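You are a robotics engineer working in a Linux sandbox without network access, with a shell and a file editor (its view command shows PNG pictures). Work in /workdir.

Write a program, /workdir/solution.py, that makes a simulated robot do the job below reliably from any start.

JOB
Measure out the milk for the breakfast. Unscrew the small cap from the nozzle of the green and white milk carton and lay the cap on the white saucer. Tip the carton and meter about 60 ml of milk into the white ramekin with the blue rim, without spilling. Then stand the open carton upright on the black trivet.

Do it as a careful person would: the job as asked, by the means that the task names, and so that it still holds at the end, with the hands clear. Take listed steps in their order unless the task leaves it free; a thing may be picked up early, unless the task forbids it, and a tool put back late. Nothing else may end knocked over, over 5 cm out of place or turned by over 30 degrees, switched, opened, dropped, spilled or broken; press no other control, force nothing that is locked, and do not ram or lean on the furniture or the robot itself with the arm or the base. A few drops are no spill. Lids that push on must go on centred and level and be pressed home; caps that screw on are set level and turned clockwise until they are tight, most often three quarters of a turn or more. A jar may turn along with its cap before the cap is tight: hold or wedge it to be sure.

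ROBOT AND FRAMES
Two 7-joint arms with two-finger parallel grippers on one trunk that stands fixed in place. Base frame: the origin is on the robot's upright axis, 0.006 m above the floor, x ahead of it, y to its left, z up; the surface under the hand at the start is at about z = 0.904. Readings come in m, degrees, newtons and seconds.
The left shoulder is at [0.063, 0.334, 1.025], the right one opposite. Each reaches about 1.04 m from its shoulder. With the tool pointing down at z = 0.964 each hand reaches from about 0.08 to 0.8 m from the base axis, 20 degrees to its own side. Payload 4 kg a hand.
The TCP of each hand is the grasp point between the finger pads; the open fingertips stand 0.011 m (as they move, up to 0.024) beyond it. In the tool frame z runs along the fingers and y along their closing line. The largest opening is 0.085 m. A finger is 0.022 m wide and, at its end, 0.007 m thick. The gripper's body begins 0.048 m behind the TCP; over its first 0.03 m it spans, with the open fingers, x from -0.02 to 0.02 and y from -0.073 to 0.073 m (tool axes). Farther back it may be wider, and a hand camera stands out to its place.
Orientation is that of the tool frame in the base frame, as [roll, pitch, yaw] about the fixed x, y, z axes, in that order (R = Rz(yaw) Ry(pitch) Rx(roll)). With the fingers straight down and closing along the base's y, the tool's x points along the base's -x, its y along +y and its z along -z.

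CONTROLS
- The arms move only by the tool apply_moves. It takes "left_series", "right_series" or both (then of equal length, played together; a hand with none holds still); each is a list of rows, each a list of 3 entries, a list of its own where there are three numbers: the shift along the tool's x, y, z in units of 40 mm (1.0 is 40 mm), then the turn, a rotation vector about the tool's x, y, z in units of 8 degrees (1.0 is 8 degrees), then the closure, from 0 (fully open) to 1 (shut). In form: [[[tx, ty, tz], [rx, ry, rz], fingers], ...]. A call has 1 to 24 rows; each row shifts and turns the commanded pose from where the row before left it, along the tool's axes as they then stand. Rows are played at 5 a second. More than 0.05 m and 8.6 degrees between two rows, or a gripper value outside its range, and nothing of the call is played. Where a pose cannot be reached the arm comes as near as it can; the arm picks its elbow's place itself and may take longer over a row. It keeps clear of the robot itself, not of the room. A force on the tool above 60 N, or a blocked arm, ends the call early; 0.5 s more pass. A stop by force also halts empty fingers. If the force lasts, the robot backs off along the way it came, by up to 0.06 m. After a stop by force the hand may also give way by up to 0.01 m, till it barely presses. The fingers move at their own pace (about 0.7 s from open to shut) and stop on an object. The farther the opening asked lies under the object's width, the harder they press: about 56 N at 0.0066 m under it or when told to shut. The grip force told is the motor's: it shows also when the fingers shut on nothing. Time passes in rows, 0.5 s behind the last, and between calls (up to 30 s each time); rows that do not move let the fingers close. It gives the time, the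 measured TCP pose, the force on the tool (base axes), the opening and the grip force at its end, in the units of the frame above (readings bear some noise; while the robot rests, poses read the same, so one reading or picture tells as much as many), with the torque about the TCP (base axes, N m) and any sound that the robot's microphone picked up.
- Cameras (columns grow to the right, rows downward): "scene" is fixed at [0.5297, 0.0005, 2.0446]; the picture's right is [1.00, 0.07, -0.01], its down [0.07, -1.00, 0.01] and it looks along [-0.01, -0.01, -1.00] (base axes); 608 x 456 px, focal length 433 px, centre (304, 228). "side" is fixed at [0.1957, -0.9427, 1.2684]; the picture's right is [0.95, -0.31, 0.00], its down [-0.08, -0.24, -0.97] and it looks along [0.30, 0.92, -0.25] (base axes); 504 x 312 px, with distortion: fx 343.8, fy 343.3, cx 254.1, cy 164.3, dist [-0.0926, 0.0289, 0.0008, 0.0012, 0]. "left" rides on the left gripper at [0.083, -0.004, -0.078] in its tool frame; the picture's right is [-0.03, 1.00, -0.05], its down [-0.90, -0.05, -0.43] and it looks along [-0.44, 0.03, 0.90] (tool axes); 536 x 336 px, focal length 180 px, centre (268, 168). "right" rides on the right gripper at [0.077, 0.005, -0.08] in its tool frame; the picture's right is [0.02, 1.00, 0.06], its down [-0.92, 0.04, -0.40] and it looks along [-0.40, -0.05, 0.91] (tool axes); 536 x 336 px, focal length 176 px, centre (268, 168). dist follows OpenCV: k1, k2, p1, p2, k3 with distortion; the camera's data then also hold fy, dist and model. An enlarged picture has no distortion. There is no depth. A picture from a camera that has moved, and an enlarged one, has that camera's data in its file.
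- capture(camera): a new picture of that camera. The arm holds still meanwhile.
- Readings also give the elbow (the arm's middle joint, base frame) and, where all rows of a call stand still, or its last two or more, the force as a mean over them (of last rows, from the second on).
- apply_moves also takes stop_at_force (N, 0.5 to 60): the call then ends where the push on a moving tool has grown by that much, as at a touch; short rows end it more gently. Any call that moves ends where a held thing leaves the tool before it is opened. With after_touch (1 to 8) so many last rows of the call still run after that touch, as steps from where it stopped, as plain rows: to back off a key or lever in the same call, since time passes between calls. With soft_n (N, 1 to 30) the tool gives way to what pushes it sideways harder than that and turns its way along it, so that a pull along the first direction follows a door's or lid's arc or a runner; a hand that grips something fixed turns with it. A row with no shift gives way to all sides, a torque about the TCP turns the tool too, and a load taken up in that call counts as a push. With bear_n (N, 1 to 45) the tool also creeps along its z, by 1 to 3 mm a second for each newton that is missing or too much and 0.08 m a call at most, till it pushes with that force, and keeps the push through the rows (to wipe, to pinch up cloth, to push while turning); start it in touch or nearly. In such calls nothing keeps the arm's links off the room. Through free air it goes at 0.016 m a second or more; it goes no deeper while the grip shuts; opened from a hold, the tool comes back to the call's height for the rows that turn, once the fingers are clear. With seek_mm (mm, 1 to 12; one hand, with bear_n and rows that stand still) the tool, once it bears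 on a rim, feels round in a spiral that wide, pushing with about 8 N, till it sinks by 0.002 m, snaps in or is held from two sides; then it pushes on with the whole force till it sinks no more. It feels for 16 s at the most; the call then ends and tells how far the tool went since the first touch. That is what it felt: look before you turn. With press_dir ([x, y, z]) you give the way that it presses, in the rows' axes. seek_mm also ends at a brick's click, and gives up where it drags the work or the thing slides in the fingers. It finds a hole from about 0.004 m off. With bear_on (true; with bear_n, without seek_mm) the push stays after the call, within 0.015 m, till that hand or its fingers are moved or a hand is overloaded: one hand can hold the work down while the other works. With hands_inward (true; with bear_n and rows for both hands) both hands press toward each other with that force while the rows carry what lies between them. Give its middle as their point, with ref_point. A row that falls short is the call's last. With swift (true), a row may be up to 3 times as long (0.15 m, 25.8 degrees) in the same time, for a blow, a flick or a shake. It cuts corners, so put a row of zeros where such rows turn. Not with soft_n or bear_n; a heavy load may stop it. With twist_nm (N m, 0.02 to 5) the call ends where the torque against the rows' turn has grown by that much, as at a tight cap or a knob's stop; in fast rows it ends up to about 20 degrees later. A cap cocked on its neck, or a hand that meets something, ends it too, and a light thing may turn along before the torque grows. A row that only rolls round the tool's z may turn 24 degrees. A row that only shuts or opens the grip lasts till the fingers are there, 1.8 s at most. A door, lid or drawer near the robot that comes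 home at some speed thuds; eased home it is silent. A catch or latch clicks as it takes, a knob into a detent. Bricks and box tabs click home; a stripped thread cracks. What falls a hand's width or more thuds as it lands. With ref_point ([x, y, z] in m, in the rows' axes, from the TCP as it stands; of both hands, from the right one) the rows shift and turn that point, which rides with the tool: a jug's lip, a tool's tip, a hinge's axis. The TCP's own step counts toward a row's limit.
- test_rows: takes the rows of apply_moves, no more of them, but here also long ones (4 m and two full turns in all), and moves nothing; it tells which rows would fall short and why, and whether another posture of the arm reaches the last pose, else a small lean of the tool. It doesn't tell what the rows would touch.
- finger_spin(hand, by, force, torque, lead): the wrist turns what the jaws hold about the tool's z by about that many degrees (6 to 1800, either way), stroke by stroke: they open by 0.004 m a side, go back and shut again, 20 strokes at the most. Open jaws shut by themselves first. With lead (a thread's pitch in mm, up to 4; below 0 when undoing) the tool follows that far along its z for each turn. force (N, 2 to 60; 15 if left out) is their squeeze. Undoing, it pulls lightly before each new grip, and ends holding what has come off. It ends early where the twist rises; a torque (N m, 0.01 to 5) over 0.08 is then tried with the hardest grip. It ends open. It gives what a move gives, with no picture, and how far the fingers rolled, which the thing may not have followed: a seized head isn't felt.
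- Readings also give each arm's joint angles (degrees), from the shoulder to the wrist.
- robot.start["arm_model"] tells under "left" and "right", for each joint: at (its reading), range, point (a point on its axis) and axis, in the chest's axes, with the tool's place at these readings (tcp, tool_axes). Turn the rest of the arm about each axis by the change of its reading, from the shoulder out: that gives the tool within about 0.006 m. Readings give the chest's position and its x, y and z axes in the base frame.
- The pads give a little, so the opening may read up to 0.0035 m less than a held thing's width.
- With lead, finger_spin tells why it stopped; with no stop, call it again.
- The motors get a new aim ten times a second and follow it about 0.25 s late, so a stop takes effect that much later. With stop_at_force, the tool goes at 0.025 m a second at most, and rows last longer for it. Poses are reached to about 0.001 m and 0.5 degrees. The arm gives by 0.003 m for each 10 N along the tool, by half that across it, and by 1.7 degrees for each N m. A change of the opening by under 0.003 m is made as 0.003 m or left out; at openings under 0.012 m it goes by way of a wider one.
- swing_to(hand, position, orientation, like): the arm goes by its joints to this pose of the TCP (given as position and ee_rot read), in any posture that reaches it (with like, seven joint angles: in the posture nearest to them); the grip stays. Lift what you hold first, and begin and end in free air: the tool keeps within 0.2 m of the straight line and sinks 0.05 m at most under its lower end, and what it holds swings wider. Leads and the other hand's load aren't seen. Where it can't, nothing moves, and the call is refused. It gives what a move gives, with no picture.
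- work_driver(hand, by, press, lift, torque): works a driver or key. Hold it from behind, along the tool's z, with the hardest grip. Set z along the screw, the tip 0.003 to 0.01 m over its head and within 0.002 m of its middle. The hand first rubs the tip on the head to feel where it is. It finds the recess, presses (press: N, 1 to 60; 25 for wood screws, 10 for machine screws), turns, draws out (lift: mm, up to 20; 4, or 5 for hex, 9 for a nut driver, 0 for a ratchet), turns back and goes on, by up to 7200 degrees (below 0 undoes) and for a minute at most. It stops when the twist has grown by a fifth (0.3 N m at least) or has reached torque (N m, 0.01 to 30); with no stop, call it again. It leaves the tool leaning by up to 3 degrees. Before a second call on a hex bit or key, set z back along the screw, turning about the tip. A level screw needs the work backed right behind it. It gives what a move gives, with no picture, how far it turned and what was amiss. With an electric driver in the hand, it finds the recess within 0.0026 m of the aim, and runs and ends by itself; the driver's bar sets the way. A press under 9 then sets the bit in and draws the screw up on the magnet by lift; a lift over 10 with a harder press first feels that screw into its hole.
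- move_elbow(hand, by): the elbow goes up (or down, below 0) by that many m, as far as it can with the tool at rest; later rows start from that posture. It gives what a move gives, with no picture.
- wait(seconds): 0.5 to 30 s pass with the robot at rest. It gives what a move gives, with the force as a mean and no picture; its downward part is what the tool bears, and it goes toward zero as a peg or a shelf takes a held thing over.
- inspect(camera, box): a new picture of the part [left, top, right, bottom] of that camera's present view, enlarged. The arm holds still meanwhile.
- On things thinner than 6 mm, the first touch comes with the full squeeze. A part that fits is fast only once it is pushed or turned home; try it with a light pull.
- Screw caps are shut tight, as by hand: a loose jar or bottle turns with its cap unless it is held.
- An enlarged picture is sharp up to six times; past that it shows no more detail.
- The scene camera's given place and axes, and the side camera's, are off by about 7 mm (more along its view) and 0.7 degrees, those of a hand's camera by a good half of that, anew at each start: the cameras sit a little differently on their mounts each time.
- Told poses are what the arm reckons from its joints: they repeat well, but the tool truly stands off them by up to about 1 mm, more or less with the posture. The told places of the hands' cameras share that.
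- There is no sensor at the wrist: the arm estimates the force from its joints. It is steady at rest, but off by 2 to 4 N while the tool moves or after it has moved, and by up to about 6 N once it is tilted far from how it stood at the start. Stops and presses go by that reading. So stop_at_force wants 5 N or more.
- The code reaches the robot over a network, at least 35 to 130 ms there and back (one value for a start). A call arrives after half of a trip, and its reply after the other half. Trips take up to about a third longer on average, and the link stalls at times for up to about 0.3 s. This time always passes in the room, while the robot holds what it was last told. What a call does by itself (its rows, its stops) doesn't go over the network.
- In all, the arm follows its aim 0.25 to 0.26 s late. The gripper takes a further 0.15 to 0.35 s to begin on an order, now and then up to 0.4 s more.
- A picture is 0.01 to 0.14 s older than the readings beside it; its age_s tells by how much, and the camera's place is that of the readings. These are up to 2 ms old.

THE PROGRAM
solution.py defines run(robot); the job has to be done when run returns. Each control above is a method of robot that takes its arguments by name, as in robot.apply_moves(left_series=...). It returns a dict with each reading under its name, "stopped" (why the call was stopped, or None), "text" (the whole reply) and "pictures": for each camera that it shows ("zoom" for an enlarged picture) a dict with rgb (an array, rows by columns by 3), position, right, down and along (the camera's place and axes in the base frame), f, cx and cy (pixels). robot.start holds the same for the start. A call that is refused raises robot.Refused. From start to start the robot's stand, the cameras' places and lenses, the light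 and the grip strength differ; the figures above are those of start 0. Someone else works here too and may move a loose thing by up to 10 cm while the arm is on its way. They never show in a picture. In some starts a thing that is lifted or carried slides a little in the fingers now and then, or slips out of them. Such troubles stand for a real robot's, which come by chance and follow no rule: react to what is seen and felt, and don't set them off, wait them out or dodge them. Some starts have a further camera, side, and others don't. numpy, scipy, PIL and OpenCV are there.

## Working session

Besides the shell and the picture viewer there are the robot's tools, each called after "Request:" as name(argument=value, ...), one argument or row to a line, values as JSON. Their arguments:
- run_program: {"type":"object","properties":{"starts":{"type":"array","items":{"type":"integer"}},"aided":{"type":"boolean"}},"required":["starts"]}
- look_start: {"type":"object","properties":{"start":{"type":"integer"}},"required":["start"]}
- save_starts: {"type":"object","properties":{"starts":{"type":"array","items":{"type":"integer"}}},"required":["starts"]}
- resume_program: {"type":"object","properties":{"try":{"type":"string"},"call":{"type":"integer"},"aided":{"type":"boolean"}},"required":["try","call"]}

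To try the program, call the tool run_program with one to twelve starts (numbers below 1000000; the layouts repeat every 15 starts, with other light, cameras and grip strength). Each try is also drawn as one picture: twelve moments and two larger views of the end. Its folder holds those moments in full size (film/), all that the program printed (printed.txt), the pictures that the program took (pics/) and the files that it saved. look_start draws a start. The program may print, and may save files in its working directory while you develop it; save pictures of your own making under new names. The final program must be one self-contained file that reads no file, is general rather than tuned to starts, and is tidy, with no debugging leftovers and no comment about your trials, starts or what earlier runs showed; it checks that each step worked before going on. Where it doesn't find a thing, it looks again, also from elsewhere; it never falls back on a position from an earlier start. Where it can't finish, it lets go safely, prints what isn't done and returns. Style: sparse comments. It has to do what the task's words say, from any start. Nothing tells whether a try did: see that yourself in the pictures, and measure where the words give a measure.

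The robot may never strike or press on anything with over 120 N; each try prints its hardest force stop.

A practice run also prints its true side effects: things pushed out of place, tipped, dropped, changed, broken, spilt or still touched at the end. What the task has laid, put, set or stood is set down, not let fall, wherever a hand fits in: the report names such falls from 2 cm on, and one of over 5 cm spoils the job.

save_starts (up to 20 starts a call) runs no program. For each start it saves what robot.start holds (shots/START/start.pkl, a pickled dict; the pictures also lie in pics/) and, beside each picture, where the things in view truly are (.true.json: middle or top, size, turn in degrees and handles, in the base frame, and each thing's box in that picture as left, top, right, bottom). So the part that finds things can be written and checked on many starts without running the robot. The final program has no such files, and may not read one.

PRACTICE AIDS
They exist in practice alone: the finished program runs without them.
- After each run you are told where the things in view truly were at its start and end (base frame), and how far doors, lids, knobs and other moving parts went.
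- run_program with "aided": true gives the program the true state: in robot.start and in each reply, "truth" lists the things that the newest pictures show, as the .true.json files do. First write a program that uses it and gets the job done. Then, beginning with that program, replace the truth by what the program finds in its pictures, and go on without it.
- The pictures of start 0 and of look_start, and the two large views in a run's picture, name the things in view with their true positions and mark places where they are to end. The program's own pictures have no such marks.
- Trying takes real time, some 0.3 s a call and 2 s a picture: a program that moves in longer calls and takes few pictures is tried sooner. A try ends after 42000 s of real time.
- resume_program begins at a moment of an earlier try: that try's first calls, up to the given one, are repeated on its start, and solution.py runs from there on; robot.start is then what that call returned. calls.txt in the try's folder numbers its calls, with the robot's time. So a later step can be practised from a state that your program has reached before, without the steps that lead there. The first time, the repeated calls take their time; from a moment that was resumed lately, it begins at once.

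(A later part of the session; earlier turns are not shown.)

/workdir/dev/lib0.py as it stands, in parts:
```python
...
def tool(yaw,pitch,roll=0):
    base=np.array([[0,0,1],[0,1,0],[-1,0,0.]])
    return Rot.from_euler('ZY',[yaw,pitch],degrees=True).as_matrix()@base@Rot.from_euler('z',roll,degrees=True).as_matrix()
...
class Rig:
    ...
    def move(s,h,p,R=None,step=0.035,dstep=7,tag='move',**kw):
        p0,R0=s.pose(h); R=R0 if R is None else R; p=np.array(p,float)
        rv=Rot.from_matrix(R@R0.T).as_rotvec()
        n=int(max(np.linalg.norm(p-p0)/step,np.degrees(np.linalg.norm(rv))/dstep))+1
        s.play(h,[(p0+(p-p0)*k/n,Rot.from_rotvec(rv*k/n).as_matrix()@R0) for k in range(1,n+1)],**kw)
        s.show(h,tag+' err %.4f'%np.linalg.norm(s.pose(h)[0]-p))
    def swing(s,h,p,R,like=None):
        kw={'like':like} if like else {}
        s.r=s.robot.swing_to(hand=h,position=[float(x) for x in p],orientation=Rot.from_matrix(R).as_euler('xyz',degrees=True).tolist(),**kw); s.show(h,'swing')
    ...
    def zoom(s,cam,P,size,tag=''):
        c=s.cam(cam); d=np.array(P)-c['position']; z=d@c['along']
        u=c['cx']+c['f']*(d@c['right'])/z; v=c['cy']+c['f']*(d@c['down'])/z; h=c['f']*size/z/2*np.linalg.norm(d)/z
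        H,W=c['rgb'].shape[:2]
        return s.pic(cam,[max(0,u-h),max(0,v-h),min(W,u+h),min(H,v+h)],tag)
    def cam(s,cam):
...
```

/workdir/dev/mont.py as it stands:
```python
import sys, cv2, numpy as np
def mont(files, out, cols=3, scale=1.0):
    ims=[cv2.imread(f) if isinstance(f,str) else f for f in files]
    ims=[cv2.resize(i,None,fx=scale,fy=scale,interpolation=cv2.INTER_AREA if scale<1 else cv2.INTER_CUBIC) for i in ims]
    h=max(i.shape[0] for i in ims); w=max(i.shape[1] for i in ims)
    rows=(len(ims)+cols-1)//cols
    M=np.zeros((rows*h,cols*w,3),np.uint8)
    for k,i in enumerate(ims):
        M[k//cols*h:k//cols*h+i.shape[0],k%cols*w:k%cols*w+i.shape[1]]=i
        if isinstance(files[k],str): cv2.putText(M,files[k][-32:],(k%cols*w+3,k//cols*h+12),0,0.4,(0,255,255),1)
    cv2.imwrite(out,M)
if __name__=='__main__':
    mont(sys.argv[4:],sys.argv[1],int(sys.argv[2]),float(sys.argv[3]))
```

View /workdir/dev/m1.png

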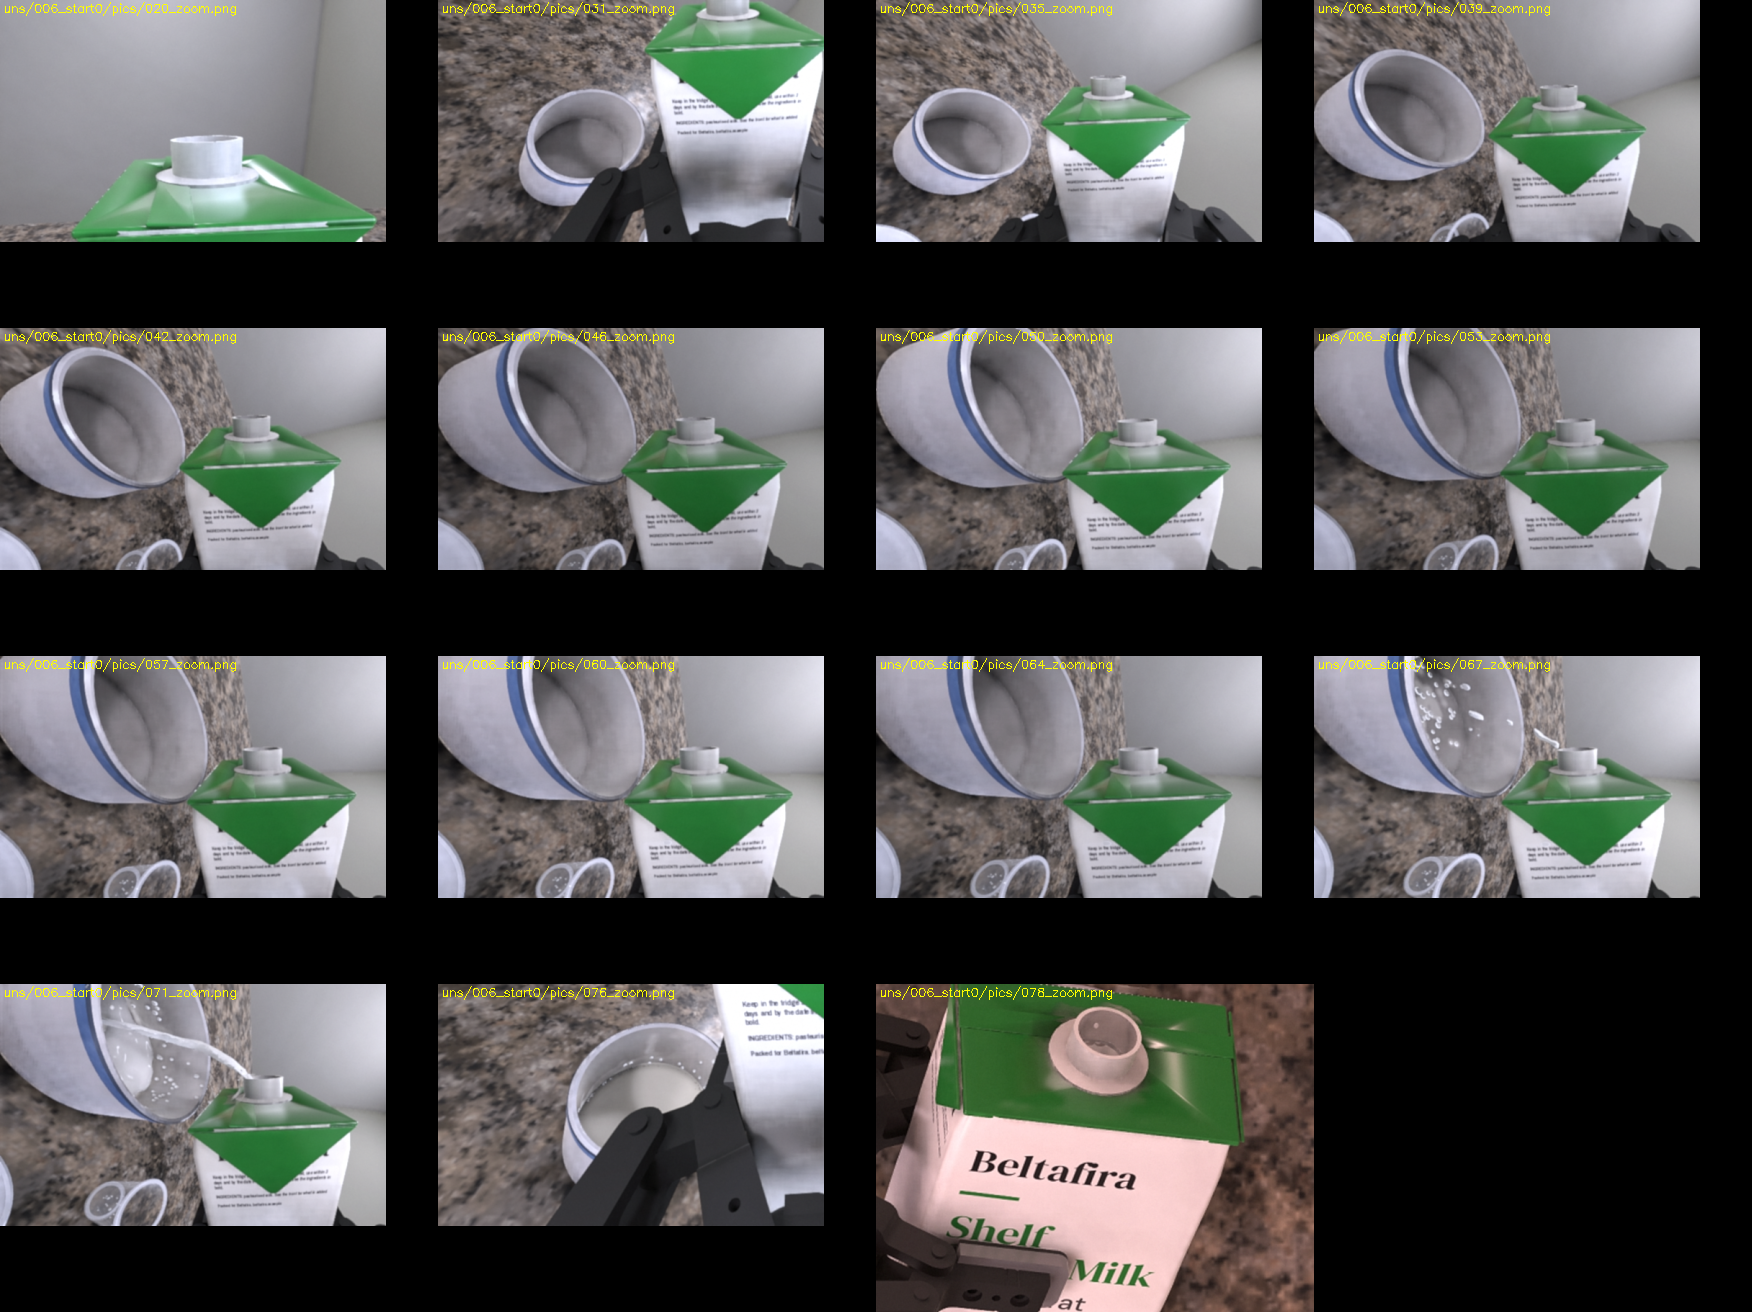

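```bash
cd /workdir; P=runs/006_start0/pics; ls -l --time-style=full-iso runs/006_start0 $P | awk '{print $7,$9}' | grep -v json | tr '\n' ';' | cut -c1-1200; python3 - <<'E'
import cv2,sys
sys.path.insert(0,'dev')
from mont import mont
P='runs/006_start0/pics/'
mont([cv2.imread(P+'067_zoom.png')[:220,100:420],cv2.imread(P+'071_zoom.png')[:220,100:420],cv2.imread(P+'076_zoom.png')[40:260,130:450]],'dev/m1.png',3,1.7)
E
```

```text
 ; ;00:00:00.000000000 calls.txt;03:34:42.382535807 film;00:00:00.000000000 film.png;03:33:58.814533724 log.pkl;03:33:58.805069169 pics;03:33:58.814533724 printed.txt;03:19:34.653763216 solution.py; ; ; ;00:00:00.000000000 000_left.png;00:00:00.000000000 000_right.png;00:00:00.000000000 000_scene.png;00:00:00.000000000 000_side.png;00:00:00.000000000 011_left.png;00:00:00.000000000 020_zoom.png;00:00:00.000000000 027_left.png;00:00:00.000000000 031_zoom.png;00:00:00.000000000 035_zoom.png;00:00:00.000000000 039_zoom.png;00:00:00.000000000 042_zoom.png;00:00:00.000000000 046_zoom.png;00:00:00.000000000 050_zoom.png;00:00:00.000000000 053_zoom.png;00:00:00.000000000 057_zoom.png;00:00:00.000000000 060_zoom.png;00:00:00.000000000 064_zoom.png;00:00:00.000000000 067_zoom.png;00:00:00.000000000 071_zoom.png;00:00:00.000000000 076_zoom.png;00:00:00.000000000 077_scene.png;00:00:00.000000000 078_zoom.png;
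```

View /workdir/dev/m1.png

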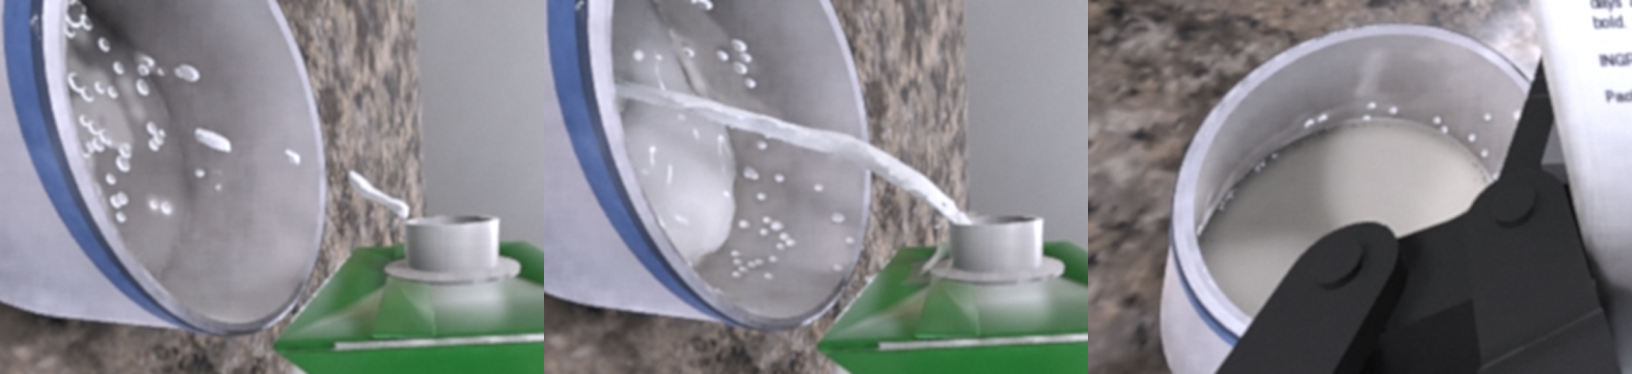

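```bash
cd /workdir; cat > dev/cam.py <<'E'
import json,cv2,numpy as np
def load(f):
    f=f[:-4] if f.endswith('.png') else f
    c=json.load(open(f+'.json'))
    for k in('position','right','down','along'): c[k]=np.array(c[k])
    c['rgb']=cv2.imread(f+'.png')[:,:,::-1].copy(); return c
def proj(c,P):
    d=np.asarray(P)-c['position']; z=d@c['along']
    return np.stack([c['cx']+c['f']*(d@c['right'])/z,c['cy']+c['f']*(d@c['down'])/z],-1)
def ring(ctr,r,z,n=90):
    a=np.linspace(0,2*np.pi,n,endpoint=False); return np.c_[ctr[0]+r*np.cos(a),ctr[1]+r*np.sin(a),np.full(n,z)]
def draw(c,curves,s=2):
    im=cv2.resize(c['rgb'][:,:,::-1],None,fx=s,fy=s,interpolation=cv2.INTER_CUBIC)
    cols=[(0,0,255),(0,255,0),(255,0,0),(0,255,255),(255,0,255),(255,255,0)]
    for k,P in enumerate(curves):
        for u,v in proj(c,P)*s: 
            if abs(u)<1e4 and abs(v)<1e4: cv2.circle(im,(int(u),int(v)),1,cols[k%6],-1)
    return im
E
python3 - <<'E'
import sys; sys.path.insert(0,'dev')
from cam import *; from mont import mont
P='runs/006_start0/pics/'; r=[0.658,0.253]; z0=0.904
ims=[]
for n in('035','039','076'):
    c=load(P+n+'_zoom'); ims.append(draw(c,[ring(r,0.0415,z0+.062),ring(r,0.038,z0+.005),ring(r,0.038,z0+.02)],1.6)[:,:620] if n!='076' else draw(c,[ring(r,0.0415,z0+.062),ring(r,0.038,z0+.005),ring(r,0.038,z0+.02)],1.6)[:,150:770])
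mont(ims,'dev/m1.png',3,0.9)
E
```

```text
(no output)
```

View /workdir/dev/m1.png

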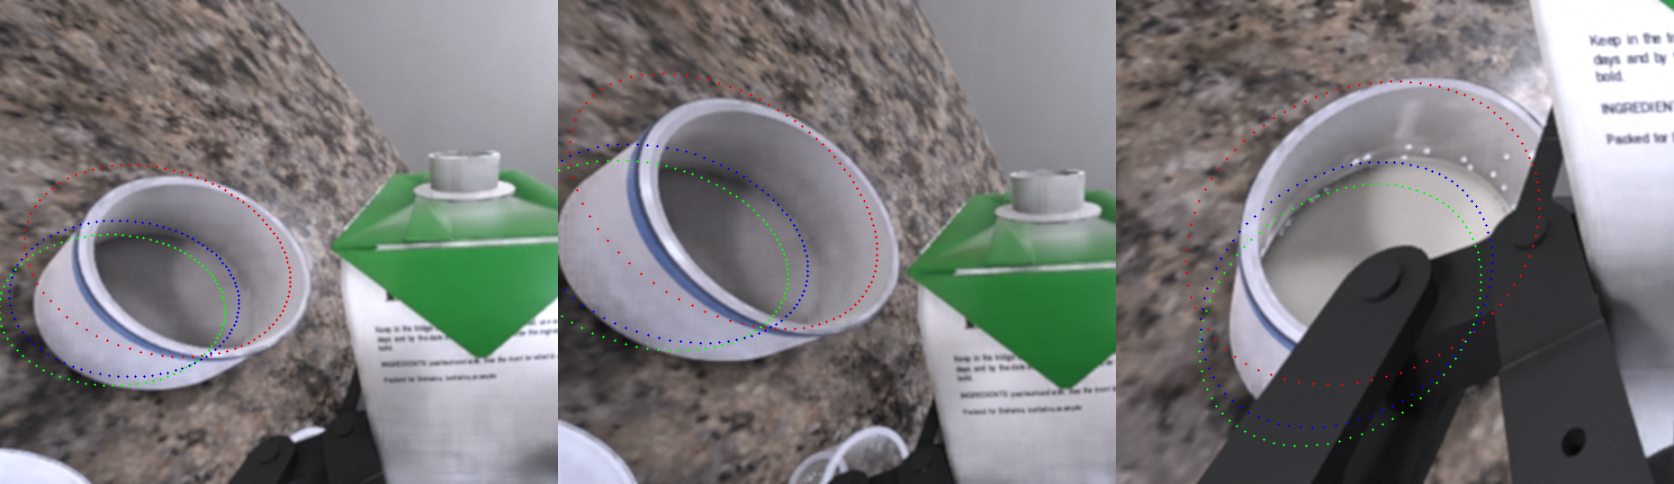

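```bash
mkdir -p /workdir/src; cd /workdir; cat > src/a_core.py <<'E'
"""Opens the milk carton, meters 60 ml into the ramekin and stands the carton on the trivet.

The left hand holds the carton from the side, camera up, and watches its own pour.
The right hand unscrews the cap from above and lays it on the saucer.
"""
import itertools
import warnings

import cv2
import numpy as np
from scipy.ndimage import gaussian_filter1d
from scipy.optimize import least_squares
from scipy.spatial.transform import Rotation

UP = np.array([0.0, 0.0, 1.0])
HANDS = ("left", "right")
JAWS_OPEN = 0.085


class Trouble(Exception):
    """A step cannot be finished."""


# ---------------------------------------------------------------- geometry

def turn(axis, degrees):
    return Rotation.from_rotvec(np.asarray(axis, float) * np.radians(degrees)).as_matrix()


def heading(degrees):
    return turn(UP, degrees)[:, 0]


def bearing(vector):
    return float(np.degrees(np.arctan2(vector[1], vector[0])))


def wrap(degrees, period=360):
    return (degrees + period / 2) % period - period / 2


def apart(a, b):
    return float(np.hypot(a[0] - b[0], a[1] - b[1]))


def at_height(point, z):
    return np.array([point[0], point[1], z])


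def pointing_down(yaw):
    """Tool axes with the camera on the side opposite to the heading."""
    return turn(UP, yaw) @ np.diag([-1.0, 1.0, -1.0])


def pointing_level(yaw):
    """Tool axes with the fingers along the heading and the camera on top."""
    return turn(UP, yaw) @ np.array([[0.0, 0, 1], [0, -1, 0], [1, 0, 0]])


def arc(radius, z=0.0, middle=0.0, span=360.0, count=48):
    angles = np.radians(middle + span * ((np.arange(count) + 0.5) / count - 0.5))
    return np.c_[radius * np.cos(angles), radius * np.sin(angles), np.full(count, z)]


def lattice(xs, ys, zs):
    return np.stack(np.meshgrid(xs, ys, zs, indexing="ij"), -1).reshape(-1, 3).astype(float)


def steps(reach, step):
    count = int(round(reach / step))
    return np.arange(-count, count + 1) * step


def limb(a, b, radius):
    """Points whose hull is about a capsule."""
    ball = np.delete(lattice(*[(-1, 0, 1)] * 3), 13, axis=0)
    ball *= radius / np.linalg.norm(ball, axis=1, keepdims=True)
    return np.vstack([a + ball, b + ball])


# ---------------------------------------------------------------- pictures

def blur(image, sigma):
    return cv2.GaussianBlur(image, (0, 0), sigma)


class View:
    """A picture, its camera, and the hulls of what stands in front of the work."""

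    def __init__(self, camera, picture, errors, hulls=()):
        self.camera, self.errors, self.hulls = camera, errors, hulls
        self.rgb = np.asarray(picture["rgb"], np.float32)[..., :3]
        self.f, self.centre = picture["f"], np.array([picture["cx"], picture["cy"]]) - 0.5
        self.told_place = np.asarray(picture["position"], float)
        self.told_axes = Rotation.from_matrix(
            np.column_stack([picture[key] for key in ("right", "down", "along")])).as_matrix()
        self.layers = {}

    def pose(self, error=None):
        error = self.errors[self.camera] if error is None else error
        return (self.told_place + self.told_axes @ error[:3],
                self.told_axes @ Rotation.from_rotvec(error[3:]).as_matrix())

    @property
    def place(self):
        return self.pose()[0]

    def local(self, points):
        place, axes = self.pose()
        return (points - place) @ axes

    def project(self, points):
        local = self.local(points)
        return self.centre + self.f * local[..., :2] / np.maximum(local[..., 2:], 1e-3)

    def on_plane(self, pixels, z, error=None):
        place, axes = self.pose(error)
        rays = np.c_[(np.atleast_2d(pixels) - self.centre) / self.f, np.ones(len(np.atleast_2d(pixels)))] @ axes.T
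        return place + rays * ((z - place[2]) / np.minimum(rays[:, 2:], -1e-3))

    def layer(self, name):
        """A measure per pixel; NaN where the robot is in the way."""
        if name not in self.layers:
            red, green, blue = cv2.split(blur(self.rgb, 0.7) + 12)
            if name == "green":
                image = np.clip(((green - np.maximum(red, blue)) / green - 0.08) / 0.17, 0, 1)
            elif name == "blue":
                image = np.log(blue / red)
            else:
                image = np.log(red + green + blue)
            hidden = np.zeros(image.shape, np.uint8)
            for hull in self.hulls:
                ahead = hull[self.local(hull)[:, 2] > 0.005]
                if len(ahead) > 2:
                    outline = np.clip(self.project(ahead), -2e4, 2e4).astype(np.int32)
                    cv2.fillConvexPoly(hidden, cv2.convexHull(outline), 1)
            self.layers[name] = np.where(hidden, np.nan, image).astype(np.float32)
        return self.layers[name]

    def sample(self, name, points):
        pixels = np.clip(self.project(points), -9, 9999).astype(np.float32).reshape(-1, 2)
        padded = np.pad(pixels, ((0, -len(pixels) % 1024), (0, 0))).reshape(-1, 1024, 2)
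        values = cv2.remap(self.layer(name), padded, None, cv2.INTER_LINEAR, borderValue=np.nan)
        return values.ravel()[:len(pixels)].reshape(points.shape[:-1])


def plan_grid(z, step, x=(0.24, 1.0), y=(-0.75, 0.6)):
    xs, ys = np.arange(*x, step), np.arange(*y, step)
    return lattice(xs, ys, [z]).reshape(len(xs), len(ys), 3)


def grain(view, grid, coarse):
    """The view from straight above without its broad shading, and where that is valid."""
    light = view.sample("light", grid)
    rays = view.place - grid
    valid = np.isfinite(light) & (rays[..., 2] > 0.42 * np.linalg.norm(rays, axis=-1))
    light = np.where(valid, light, 0).astype(np.float32)
    weight = valid.astype(np.float32)
    fine = blur(light, 0.8) / (blur(weight, 0.8) + 1e-6)
    return (fine - blur(light, coarse) / (blur(weight, coarse) + 1e-6)) * weight, valid


def matching_patches(first, second, reach, size=28):
    """Grid cells of the first plan and the cells where the second shows the same grain."""
    (a, a_valid), (b, b_valid) = first, second
    found = []
    for i in range(reach, a.shape[0] - size - reach, size):
        for j in range(reach, a.shape[1] - size - reach, size):
            patch = np.s_[i:i + size, j:j + size]
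            if not (a_valid[patch].all() and b_valid[patch].all()):
                continue
            around = b[i - reach:i + size + reach, j - reach:j + size + reach]
            fit = cv2.matchTemplate(around, a[patch], cv2.TM_CCOEFF_NORMED)
            u, v = np.unravel_index(fit.argmax(), fit.shape)
            if fit[u, v] < 0.72 or min(u, v) == 0 or max(u, v) == 2 * reach:
                continue
            near = fit[u - 1:u + 2, v - 1:v + 2]
            slope = np.array([near[2, 1] - near[0, 1], near[1, 2] - near[1, 0]]) / 2
            skew = (near[0, 0] + near[2, 2] - near[0, 2] - near[2, 0]) / 4
            bend = np.array([[near[:, 1] @ (1, -2, 1), skew], [skew, near[1] @ (1, -2, 1)]])
            if np.linalg.eigvalsh(bend).max() < -0.04:
                cell = np.array([i, j]) + size / 2
                found.append([cell, cell + (u - reach, v - reach) - np.linalg.solve(bend, slope)])
    return np.reshape(found, (-1, 2, 2))


def calibrate(views, errors, counter):
    """Finds the counter's height and each camera's mounting error from the grain that the views share."""
    cameras = sorted(errors)
    spread = np.concatenate([np.repeat([0.007, 0.012] if c == "scene" else [0.004, 0.007], 3) for c in cameras])
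    for step, reach in ((0.002, 22), (0.0015, 5)):
        grid = plan_grid(counter, step)
        plans = [grain(view, grid, 6) for view in views]
        ties = []
        for (a, plan_a), (b, plan_b) in itertools.combinations(zip(views, plans), 2):
            cells = matching_patches(plan_a, plan_b, reach)
            if len(cells) >= 5:
                points = grid[0, 0] + np.pad(cells * step, ((0, 0), (0, 0), (0, 1)))
                ties.append((a, a.project(points[:, 0]), b, b.project(points[:, 1])))
        if any(sum(len(t[1]) for t in ties if hand in (t[0].camera, t[2].camera)) < 30 for hand in HANDS):
            return None

        def misfit(x):
            guess = dict(zip(cameras, x[1:].reshape(-1, 6)))
            gaps = [a.on_plane(pa, x[0], guess[a.camera]) - b.on_plane(pb, x[0], guess[b.camera])
                    for a, pa, b, pb in ties]
            return np.r_[np.vstack(gaps)[:, :2].ravel() / 0.0007, x[1:] / spread]

        x = np.r_[counter, np.concatenate([errors[c] for c in cameras])]
        for loss in ("soft_l1", "cauchy"):
            x = least_squares(misfit, x, loss=loss, x_scale=0.005, max_nfev=30, ftol=1e-4).x
        log("calibrate", len(misfit(x)) // 2, np.median(abs(misfit(x))).round(2), (x * 1000).round(1))  #DEV
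        counter = x[0]
        errors.update(zip(cameras, x[1:].reshape(-1, 6)))
    return counter
E
cat > dev/off.py <<'E'
import sys,glob,json,time,os,pickle
sys.path.insert(0,'/workdir/dev')
from mont import mont
from cam import load
import kin
for _f in sorted(glob.glob('/workdir/src/[a-y]_*.py')): exec(compile(open(_f).read(),_f,'exec'))
np.set_printoptions(suppress=True,precision=4,linewidth=200); warnings.simplefilter('ignore')
def log(*a): print(*a)
def noerr(): return {c:np.zeros(6) for c in('left','right','scene')}
def draw(v,curves,s=1.5):
    im=cv2.resize(v.rgb[:,:,::-1].astype(np.uint8),None,fx=s,fy=s,interpolation=cv2.INTER_CUBIC)
    cols=[(0,0,255),(0,255,255),(255,0,0),(255,0,255),(0,255,0),(255,255,0)]
    for k,P in enumerate(curves):
        for u,w in (v.project(np.reshape(P,(-1,3)))+.5)*s-.5:
            if abs(u)<1e4 and abs(w)<1e4: cv2.circle(im,(int(round(u*16)),int(round(w*16))),14,cols[k%6],-1,cv2.LINE_AA,4)
    return im
E
cat > dev/t1.py <<'E'
exec(open('/workdir/dev/off.py').read())
E=noerr(); R='/workdir/runs/'
V=[View(c,load(R+f),E) for c,f in [('scene','006_start0/pics/000_scene'),('left','006_start0/pics/000_left'),('right','006_start0/pics/000_right'),('right','004_start0/pics/004_right'),('left','003_start0/pics/007_left'),('left','003_start0/pics/009_left'),('right','003_start0/pics/002_right')]]
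t=time.time(); z=calibrate(V[:5],E,0.91); print(time.time()-t)
V+=[View('left',load(R+'006_start0/pics/%s_zoom'%n),E) for n in('031','035','039')]+[View('left',load(R+'006_start0/pics/027_left'),E)]
t=time.time(); z=calibrate(V,E,0.91); print(time.time()-t)
pickle.dump((z,E),open('/workdir/dev/cal0.pkl','wb'))
r=np.array([0.658,0.253,z]); c=np.array([.583,-.146,z])
ims=[draw(View('left',load(R+'006_start0/pics/%s_zoom'%n),E),[r+arc(.0415,.062),r+arc(.036,.005),r+arc(.036,.02)],1) for n in('035','039','076')]
box=lattice([-.045,.045],[-.0305,.0305],[0,.172])@turn(UP,4).T
ims+=[draw(View(cam,load(R+f),E),[c+arc(.0135,.191),c+arc(.017,.178),c+box],1) for cam,f in[('right','004_start0/pics/019_zoom'),('left','006_start0/pics/020_zoom'),('left','003_start0/pics/009_left')]]
mont(ims,'/workdir/dev/m1.png',3,1)
E
ls runs/004_start0/pics/*right.png; python3 dev/t1.py
```

```text
runs/004_start0/pics/000_right.png
runs/004_start0/pics/004_right.png
calibrate 340 0.38 [904.4  -3.3  -3.2  -8.8  -3.4 -11.7   0.8   0.9  -0.4  -4.9   3.4   4.5  -2.7   8.    4.8   0.4  -5.3   5.   13.3]
calibrate 533 0.24 [904.1  -3.2  -2.9  -8.9  -2.9 -11.6   1.2   0.9  -0.8  -4.8   3.    4.3  -2.4   7.9   5.6  -0.1  -4.7   5.2  13.5]
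1.1616923809051514
calibrate 750 0.33 [904.5  -3.3  -3.3  -8.3  -3.9 -11.8   0.5   0.7  -0.2  -4.8   3.8   4.8  -3.1   9.6   4.8   1.3  -5.4   3.7  13.1]
calibrate 1260 0.26 [904.4  -3.1  -2.9  -8.5  -2.9 -11.9   0.7   0.8  -0.4  -4.6   3.5   4.8  -3.1   9.8   5.2   1.1  -5.    3.4  13.1]
2.9221324920654297
```

View /workdir/dev/m1.png

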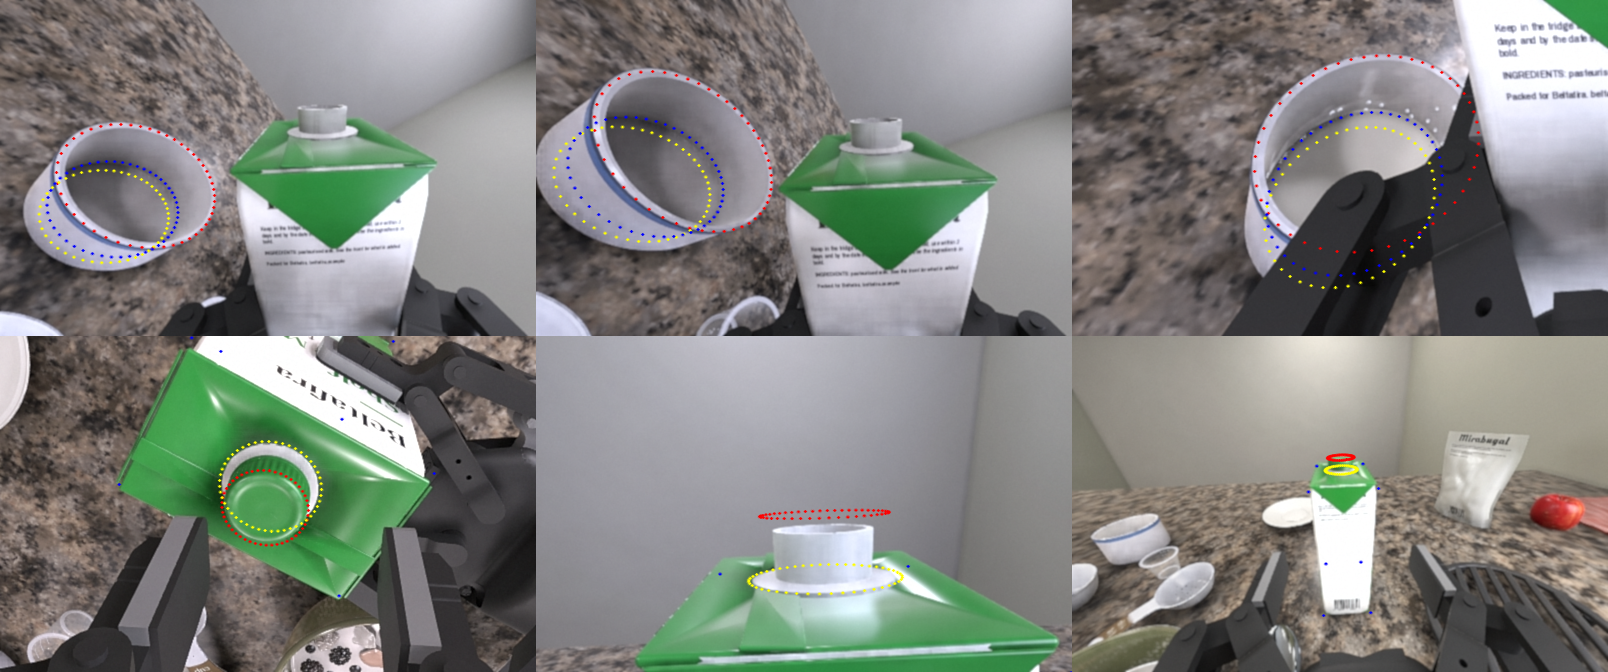

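```bash
cd /workdir; cat dev/lib0.py > solution.py; cat >> solution.py <<'E'
import time
def run(robot):
    g=Rig(robot); r=np.array([0.658,0.253,0.904]); t=time.time()
    g.cam('left')
    for off,R in (([0.075,0,0.085],tool(0,80)),([0.0,0,0.09],tool(0,90)),([-0.02,0.0,0.085],tool(0,85)),([0,-0.02,0.09],tool(-80,90)),([0.0,0,0.09],tool(-180,90)),([-0.08,0,0.10],tool(-180,90))):
        g.move('left',r+off,R); g.zoom('left',r+[0,0,.035],0.1); print(time.time()-t)
    g.move('left',[0.45,0.2,1.15],tool(-180,90))
    g.swing('left',[0.45,0.1,1.2],tool(-10,0,180),like=[60,20,0,110,-60,-60,30]); print(time.time()-t)
    g.move('left',[0.6,0.12,1.04],tool(0,0,180)); g.zoom('left',r+[0,0,.035],0.11)
    g.zoom('side',r+[0,0,.03],0.1); g.zoom('side',[.583,-.146,1.08],0.1); g.zoom('side',[.79,-.017,.914],0.16); g.zoom('right',[.517,-.341,.91],0.2)
E
```

```text
(no output)
```

Request:
run_program(
  starts=[0],
  aided=true,
)

```text
start 0: the program ran to its end; ended at 24 s after 23 calls; force stops 0; side effects: none; picture: runs/007_start0/film.png
truly, at the start (base frame, m): shelf stable milk carton middle [0.583, -0.146, 0.998], turned 4.0 degrees; blue-rimmed ramekin middle [0.658, 0.253, 0.935], turned 33.0 degrees; trivet middle [0.517, -0.341, 0.912], turned -15.0 degrees; sifter lid middle [0.394, 0.217, 0.953], turned 18.0 degrees; lid middle [0.583, -0.146, 1.09], turned 4.0 degrees; breakfast bowl middle [0.41, 0.016, 0.937], turned 4.0 degrees; cinnamon shaker middle [0.394, 0.217, 0.927], turned 18.0 degrees; quarter-cup measure middle [0.527, 0.098, 0.915], turned 148.0 degrees; spoon middle [0.432, -0.107, 0.912], turned 25.0 degrees; half-cup measure middle [0.514, 0.221, 0.92], turned -139.0 degrees; eggshell middle [0.468, 0.294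, 0.917], turned 7.0 degrees; small plastic cup middle [0.607, 0.154, 0.922], turned 43.0 degrees; glass measuring jug middle [0.349, 0.41, 0.951], turned 18.0 degrees; eggshell middle [0.526, 0.368, 0.926], turned -31.0 degrees
truly, at the end (base frame, m): shelf stable milk carton middle [0.583, -0.146, 0.998], turned 4.0 degrees; blue-rimmed ramekin middle [0.658, 0.253, 0.935], turned 33.0 degrees; trivet middle [0.517, -0.341, 0.912], turned -15.0 degrees; small plastic cup middle [0.607, 0.154, 0.922], turned 43.0 degrees; quarter-cup measure middle [0.527, 0.098, 0.915], turned 148.0 degrees; half-cup measure middle [0.514, 0.221, 0.92], turned -139.0 degrees; sifter lid middle [0.394, 0.217, 0.953], turned 18.0 degrees; breakfast bowl middle [0.41, 0.016, 0.937], turned 4.0 degrees; eggshell middle [0.468, 0.294, 0.917], turned 7.0 degrees; cinnamon shaker middle [0.394, 0.217, 0.927], turned 18.0 degrees; saucer middle [0.789, -0.017, 0.914], turned 14.0 degrees; lid middle [0.583, -0.146, 1.09], turned 4.0 degrees; eggshell middle [0.526, 0.368, 0.926], turned -31.0 degrees; spoon middle [0.432, -0.107, 0.912], turned 25.0 degrees; pantry cupboard drawer middle [0.56, -0.057, 0.771], slid to 0.0 (shut 0.0, open 0.445); glass measuring jug middle [0.349, 0.41, 0.951], turned 18.0 degrees
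truly, parts that move: pantry cupboard drawer slides from 0 (shut) to 445 (open) mm: 0 at the start, 0 to 0 on the way, 0 at the end
pic 1 left calib
move err 0.0007 left t 3.4 [0.7336, 0.2533, 0.9888] [179.9, 9.8, -179.9] F [-0.3, 0.2, 1.1] M [-0.05, 0.11, -0.03] w 0.0853 0.1 q [  8  48   3  45  -1  78 174] 
pic 2 left 
3.5450825691223145
move err 0.0010 left t 4.6 [0.6579, 0.2533, 0.995] [-179.8, 0.5, 179.8] F [1.6, 0.6, 1.4] M [0.02, 0.29, -0.1] w 0.0853 0.1 q [  9  43   4  52  -3  84 175] 
pic 3 left 
4.919806480407715
move err 0.0012 left t 5.5 [0.6376, 0.2525, 0.988] [179.7, 4.7, 179.8] F [0.7, 0.6, 1.2] M [0.13, 0.09, -0.06] w 0.0853 0.1 q [  8  37   0  66   1  73 172] 
pic 4 left 
5.9517834186553955
move err 0.0145 left t 8.3 [0.648, 0.2432, 0.9918] [179.3, 2.3, 139.0] F [1.0, -0.6, 0.9] M [0.09, 0.29, 0.0] w 0.0853 0.0 q [ -14   75 -116   57   92  117  175] 
pic 5 left 
8.684013843536377
move err 0.0151 left t 9.2 [0.6473, 0.2428, 0.9909] [179.0, 2.5, 138.6] F [0.9, -0.1, 0.1] M [-0.11, 0.2, 0.0] w 0.0853 0.0 q [ -14   75 -116   58   92  117  175] 
pic 6 left 
9.837331771850586
move err 0.0702 left t 10.0 [0.6461, 0.2423, 0.9908] [179.0, 2.5, 138.5] F [0.8, -0.5, 0.1] M [-0.03, 0.19, -0.02] w 0.0853 0.0 q [ -14   75 -116   58   92  117  175] 
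pic 7 left 
10.981288194656372
move err 0.2539 left t 10.8 [0.6442, 0.2422, 0.992] [179.0, 2.5, 137.7] F [1.6, -1.2, -0.1] M [0.21, 0.3, -0.1] w 0.0853 0.0 q [ -15   75 -116   59   91  117  176] 
swing left t 21.6 [0.45, 0.0999, 1.2004] [-82.6, -90.0, -107.4] F [-0.7, 1.8, 1.4] M [0.21, 0.3, -0.26] w 0.0853 0.1 q [ 32   1 -32 141 -60 -68  33] 
21.10893678665161
move err 0.0007 left t 23.6 [0.6005, 0.1202, 1.0395] [-134.4, -90.0, -45.4] F [-1.4, 1.9, 1.3] M [-0.07, 0.31, -0.26] w 0.0853 0.1 q [ 27  42 -20 132 -41 -93  15] 
pic 8 left 
pic 9 side calib
pic 10 side 
pic 11 side 
pic 12 side 
pic 13 right calib
pic 14 right
```

```bash
cd /workdir; P=$(ls -d runs/* | tail -1)/pics; python3 dev/mont.py dev/m1.png 4 0.75 $(ls $P/*zoom.png)
```

```text
(no output)
```

View /workdir/dev/m1.png

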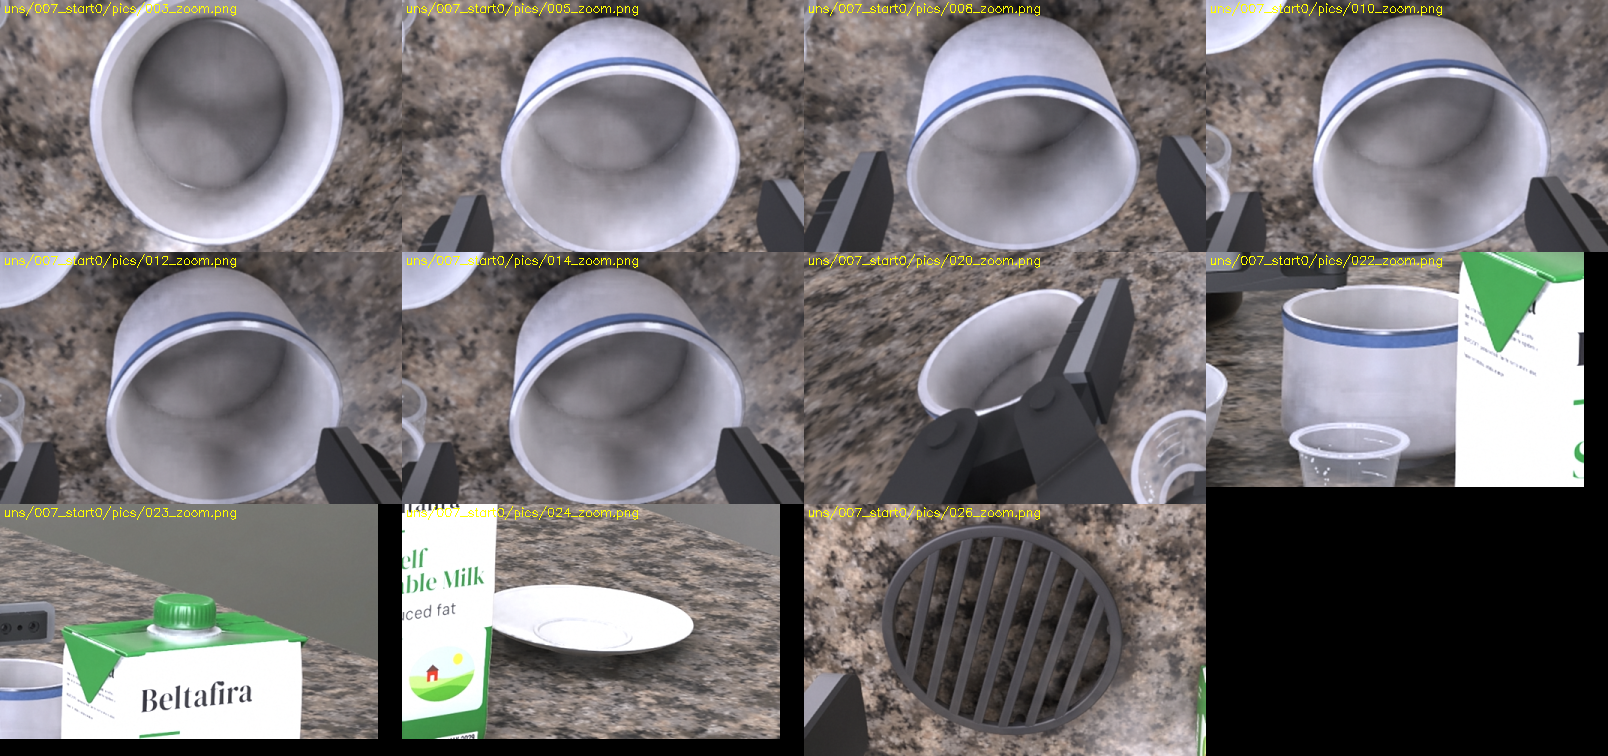

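```bash
cd /workdir; cat > dev/t2.py <<'E'
exec(open('/workdir/dev/off.py').read())
from scipy.optimize import minimize
z,E=pickle.load(open('/workdir/dev/cal0.pkl','rb')); R='/workdir/runs/'
V=[View('left',load(R+'006_start0/pics/%s_zoom'%n),E) for n in('035','039','042')]+[View('left',load(R+'007_start0/pics/%s_zoom'%n),E) for n in('003','005','008','010')]
def fit(f,x0,s):
    x0=np.array(x0,float); best=None
    for k in range(6):
        x=x0+np.random.randn(len(x0))*s*(k>0)
        r=minimize(lambda x:-f(x),x,method='Nelder-Mead',options=dict(initial_simplex=np.vstack([x,x+np.eye(len(x))*s]),xatol=2e-5,fatol=1e-5))
        if best is None or r.fun<best.fun: best=r
    return best.x,-best.fun
def ed(V,layer,a,b,cap): return np.mean([np.nansum(np.clip((v.sample(layer,a)-v.sample(layer,b))/cap,-1,1))/len(a) for v in V])
d=0.0004
x,s=fit(lambda x:ed(V,'light',x[:3]+arc(x[3]-d,count=120),x[:3]+arc(x[3]+d,count=120),.5),[.658,.253,z+.062,.042],.001); print('outer rim',x,x[2]-z,s); c=x[:2]
x,s=fit(lambda x:ed(V,'light',x[:3]+arc(x[3]+d,count=120),x[:3]+arc(x[3]-d,count=120),.2),[*c,z+.062,.038],.0004); print('inner rim',x,x[2]-z,s); c=x[:2]
for r0 in (.034,.036):
  x,s=fit(lambda x:sum(ed(V,'light',np.r_[c,x[0]]+arc(x[1]+k*.0012,count=120),np.r_[c,x[0]]+arc(x[1],count=120),.2) for k in(-1,1)),[z+.007,r0],.001); print('floor line',x,x[0]-z,s)
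ims=[]
for v in (V[3],V[0],V[2],V[4],V[5],View('left',load(R+'006_start0/pics/076_zoom'),E)):
    mid=bearing(np.r_[c,0]-v.place)
    P=np.stack([np.r_[c,z]+arc(.0382,h,mid,200,400) for h in np.arange(.07,-.01,-.0004)])
    im=np.nan_to_num(v.sample('light',P),nan=5); im=np.clip(128+(im-blur(im,8))*600,0,255).astype(np.uint8); im=cv2.cvtColor(im,8)
    for h in range(0,71,10): im[int((70-h)/.4),:12]=(0,0,255)
    ims.append(im); print(apart(v.place,c),v.place[2]-z)
mont(ims,'/workdir/dev/m1.png',3,1)
v=V[5]; mid=bearing(v.place-np.r_[c,0]); print('band',[(h,round(float(np.nanmean(v.sample('blue',np.r_[c,z]+arc(.0422,h/1000,mid,100)))),2)) for h in range(48,64)])
# carton
W=[View('right',load(R+'004_start0/pics/%s_zoom'%n),E) for n in('005','019','021')]
L=[View('left',load(R+'006_start0/pics/020_zoom'),E)]
def near(v,r,h,span,off=0): return arc(r,h,bearing(v.place-[.583,-.146,0])+off,span,40)
x,s=fit(lambda x:np.mean([ed([v],'green',x[:3]+near(v,x[3]+d,0,200),x[:3]+near(v,x[3]-d,0,200),1) for v in W+L]),[.583,-.146,z+.177,.0165],.0007); print('flange',x,x[2]-z,s); c=x[:2]
def rect(a,b):
    t=np.linspace(-.9,.9,20); return np.vstack([np.c_[t*.045,t*0+k*b,t*0] for k in(-1,1)]+[np.c_[t*0+k*a,t*.03,t*0] for k in(-1,1)])
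W2=W+L+[View('left',load(R+'003_start0/pics/%s_left'%n),E) for n in('009','012')]
x,s=fit(lambda x:ed(W2,'green',x[:3]+rect(x[3]-d,x[4]-d)@turn(UP,x[5]*1000).T,x[:3]+rect(x[3]+d,x[4]+d)@turn(UP,x[5]*1000).T,1),[*c,z+.172,.045,.03,.004],.001); print('roof',x,x[2]-z,s)
ims=[]
for v in (L[0],View('left',load(R+'004_start0/pics/023_zoom'),E),View('left',load(R+'004_start0/pics/029_zoom'),E)):
    e=turn(UP,bearing(np.r_[c,0]-v.place)); P=(np.r_[c,z]+lattice([0],-steps(.025,.000125),np.arange(.205,.165,-.000125))@e.T).reshape(401,-1,3).transpose(1,0,2)
    im=cv2.remap(v.rgb[:,:,::-1].astype(np.uint8),v.project(P).astype(np.float32),None,cv2.INTER_LINEAR)
    for h in range(170,205,5): im[int((205-h)*8),::4]=(0,0,255)
    for k in range(0,401,40): im[::4,k]=(255,0,0)
    ims.append(im)
mont(ims,'/workdir/dev/m2.png',3,1)
a=cv2.imread('/workdir/dev/m1.png');b=cv2.imread('/workdir/dev/m2.png'); cv2.imwrite('/workdir/dev/m1.png',np.vstack([a,b[:,:a.shape[1]]]))
E
python3 dev/t2.py
```

```text
outer rim [0.658  0.2531 0.9666 0.0422] 0.06223758654189526 0.5881962180137634
inner rim [0.6583 0.253  0.9661 0.0389] 0.06178151120074571 0.5478368997573853
floor line [0.9041 0.0319] -0.00028808714357231313 0.002324244473129511
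floor line [0.9136 0.039 ] 0.009268014228498545 0.16115021705627441
0.027351079615823736 0.15240814132132685
0.09923730396939073 0.19890216773901492
0.09735338064266744 0.15490367872092647
0.09011249739613665 0.1743572409934263
0.11667832362073453 0.16073753538325908
0.1026687643198128 0.24952450788228397
band [(48, 0.1), (49, 0.1), (50, 0.1), (51, 0.1), (52, 0.1), (53, 0.1), (54, 0.12), (55, 0.26), (56, 0.51), (57, 0.58), (58, 0.59), (59, 0.56), (60, 0.5), (61, 0.37), (62, 0.16), (63, 0.07)]
flange [ 0.5828 -0.1458  1.0819  0.0164] 0.17753672592839986 0.6461522579193115
roof [ 0.5824 -0.1443  1.0788  0.0467  0.0295  0.0042] 0.17443148990955393 0.36475813388824463
```

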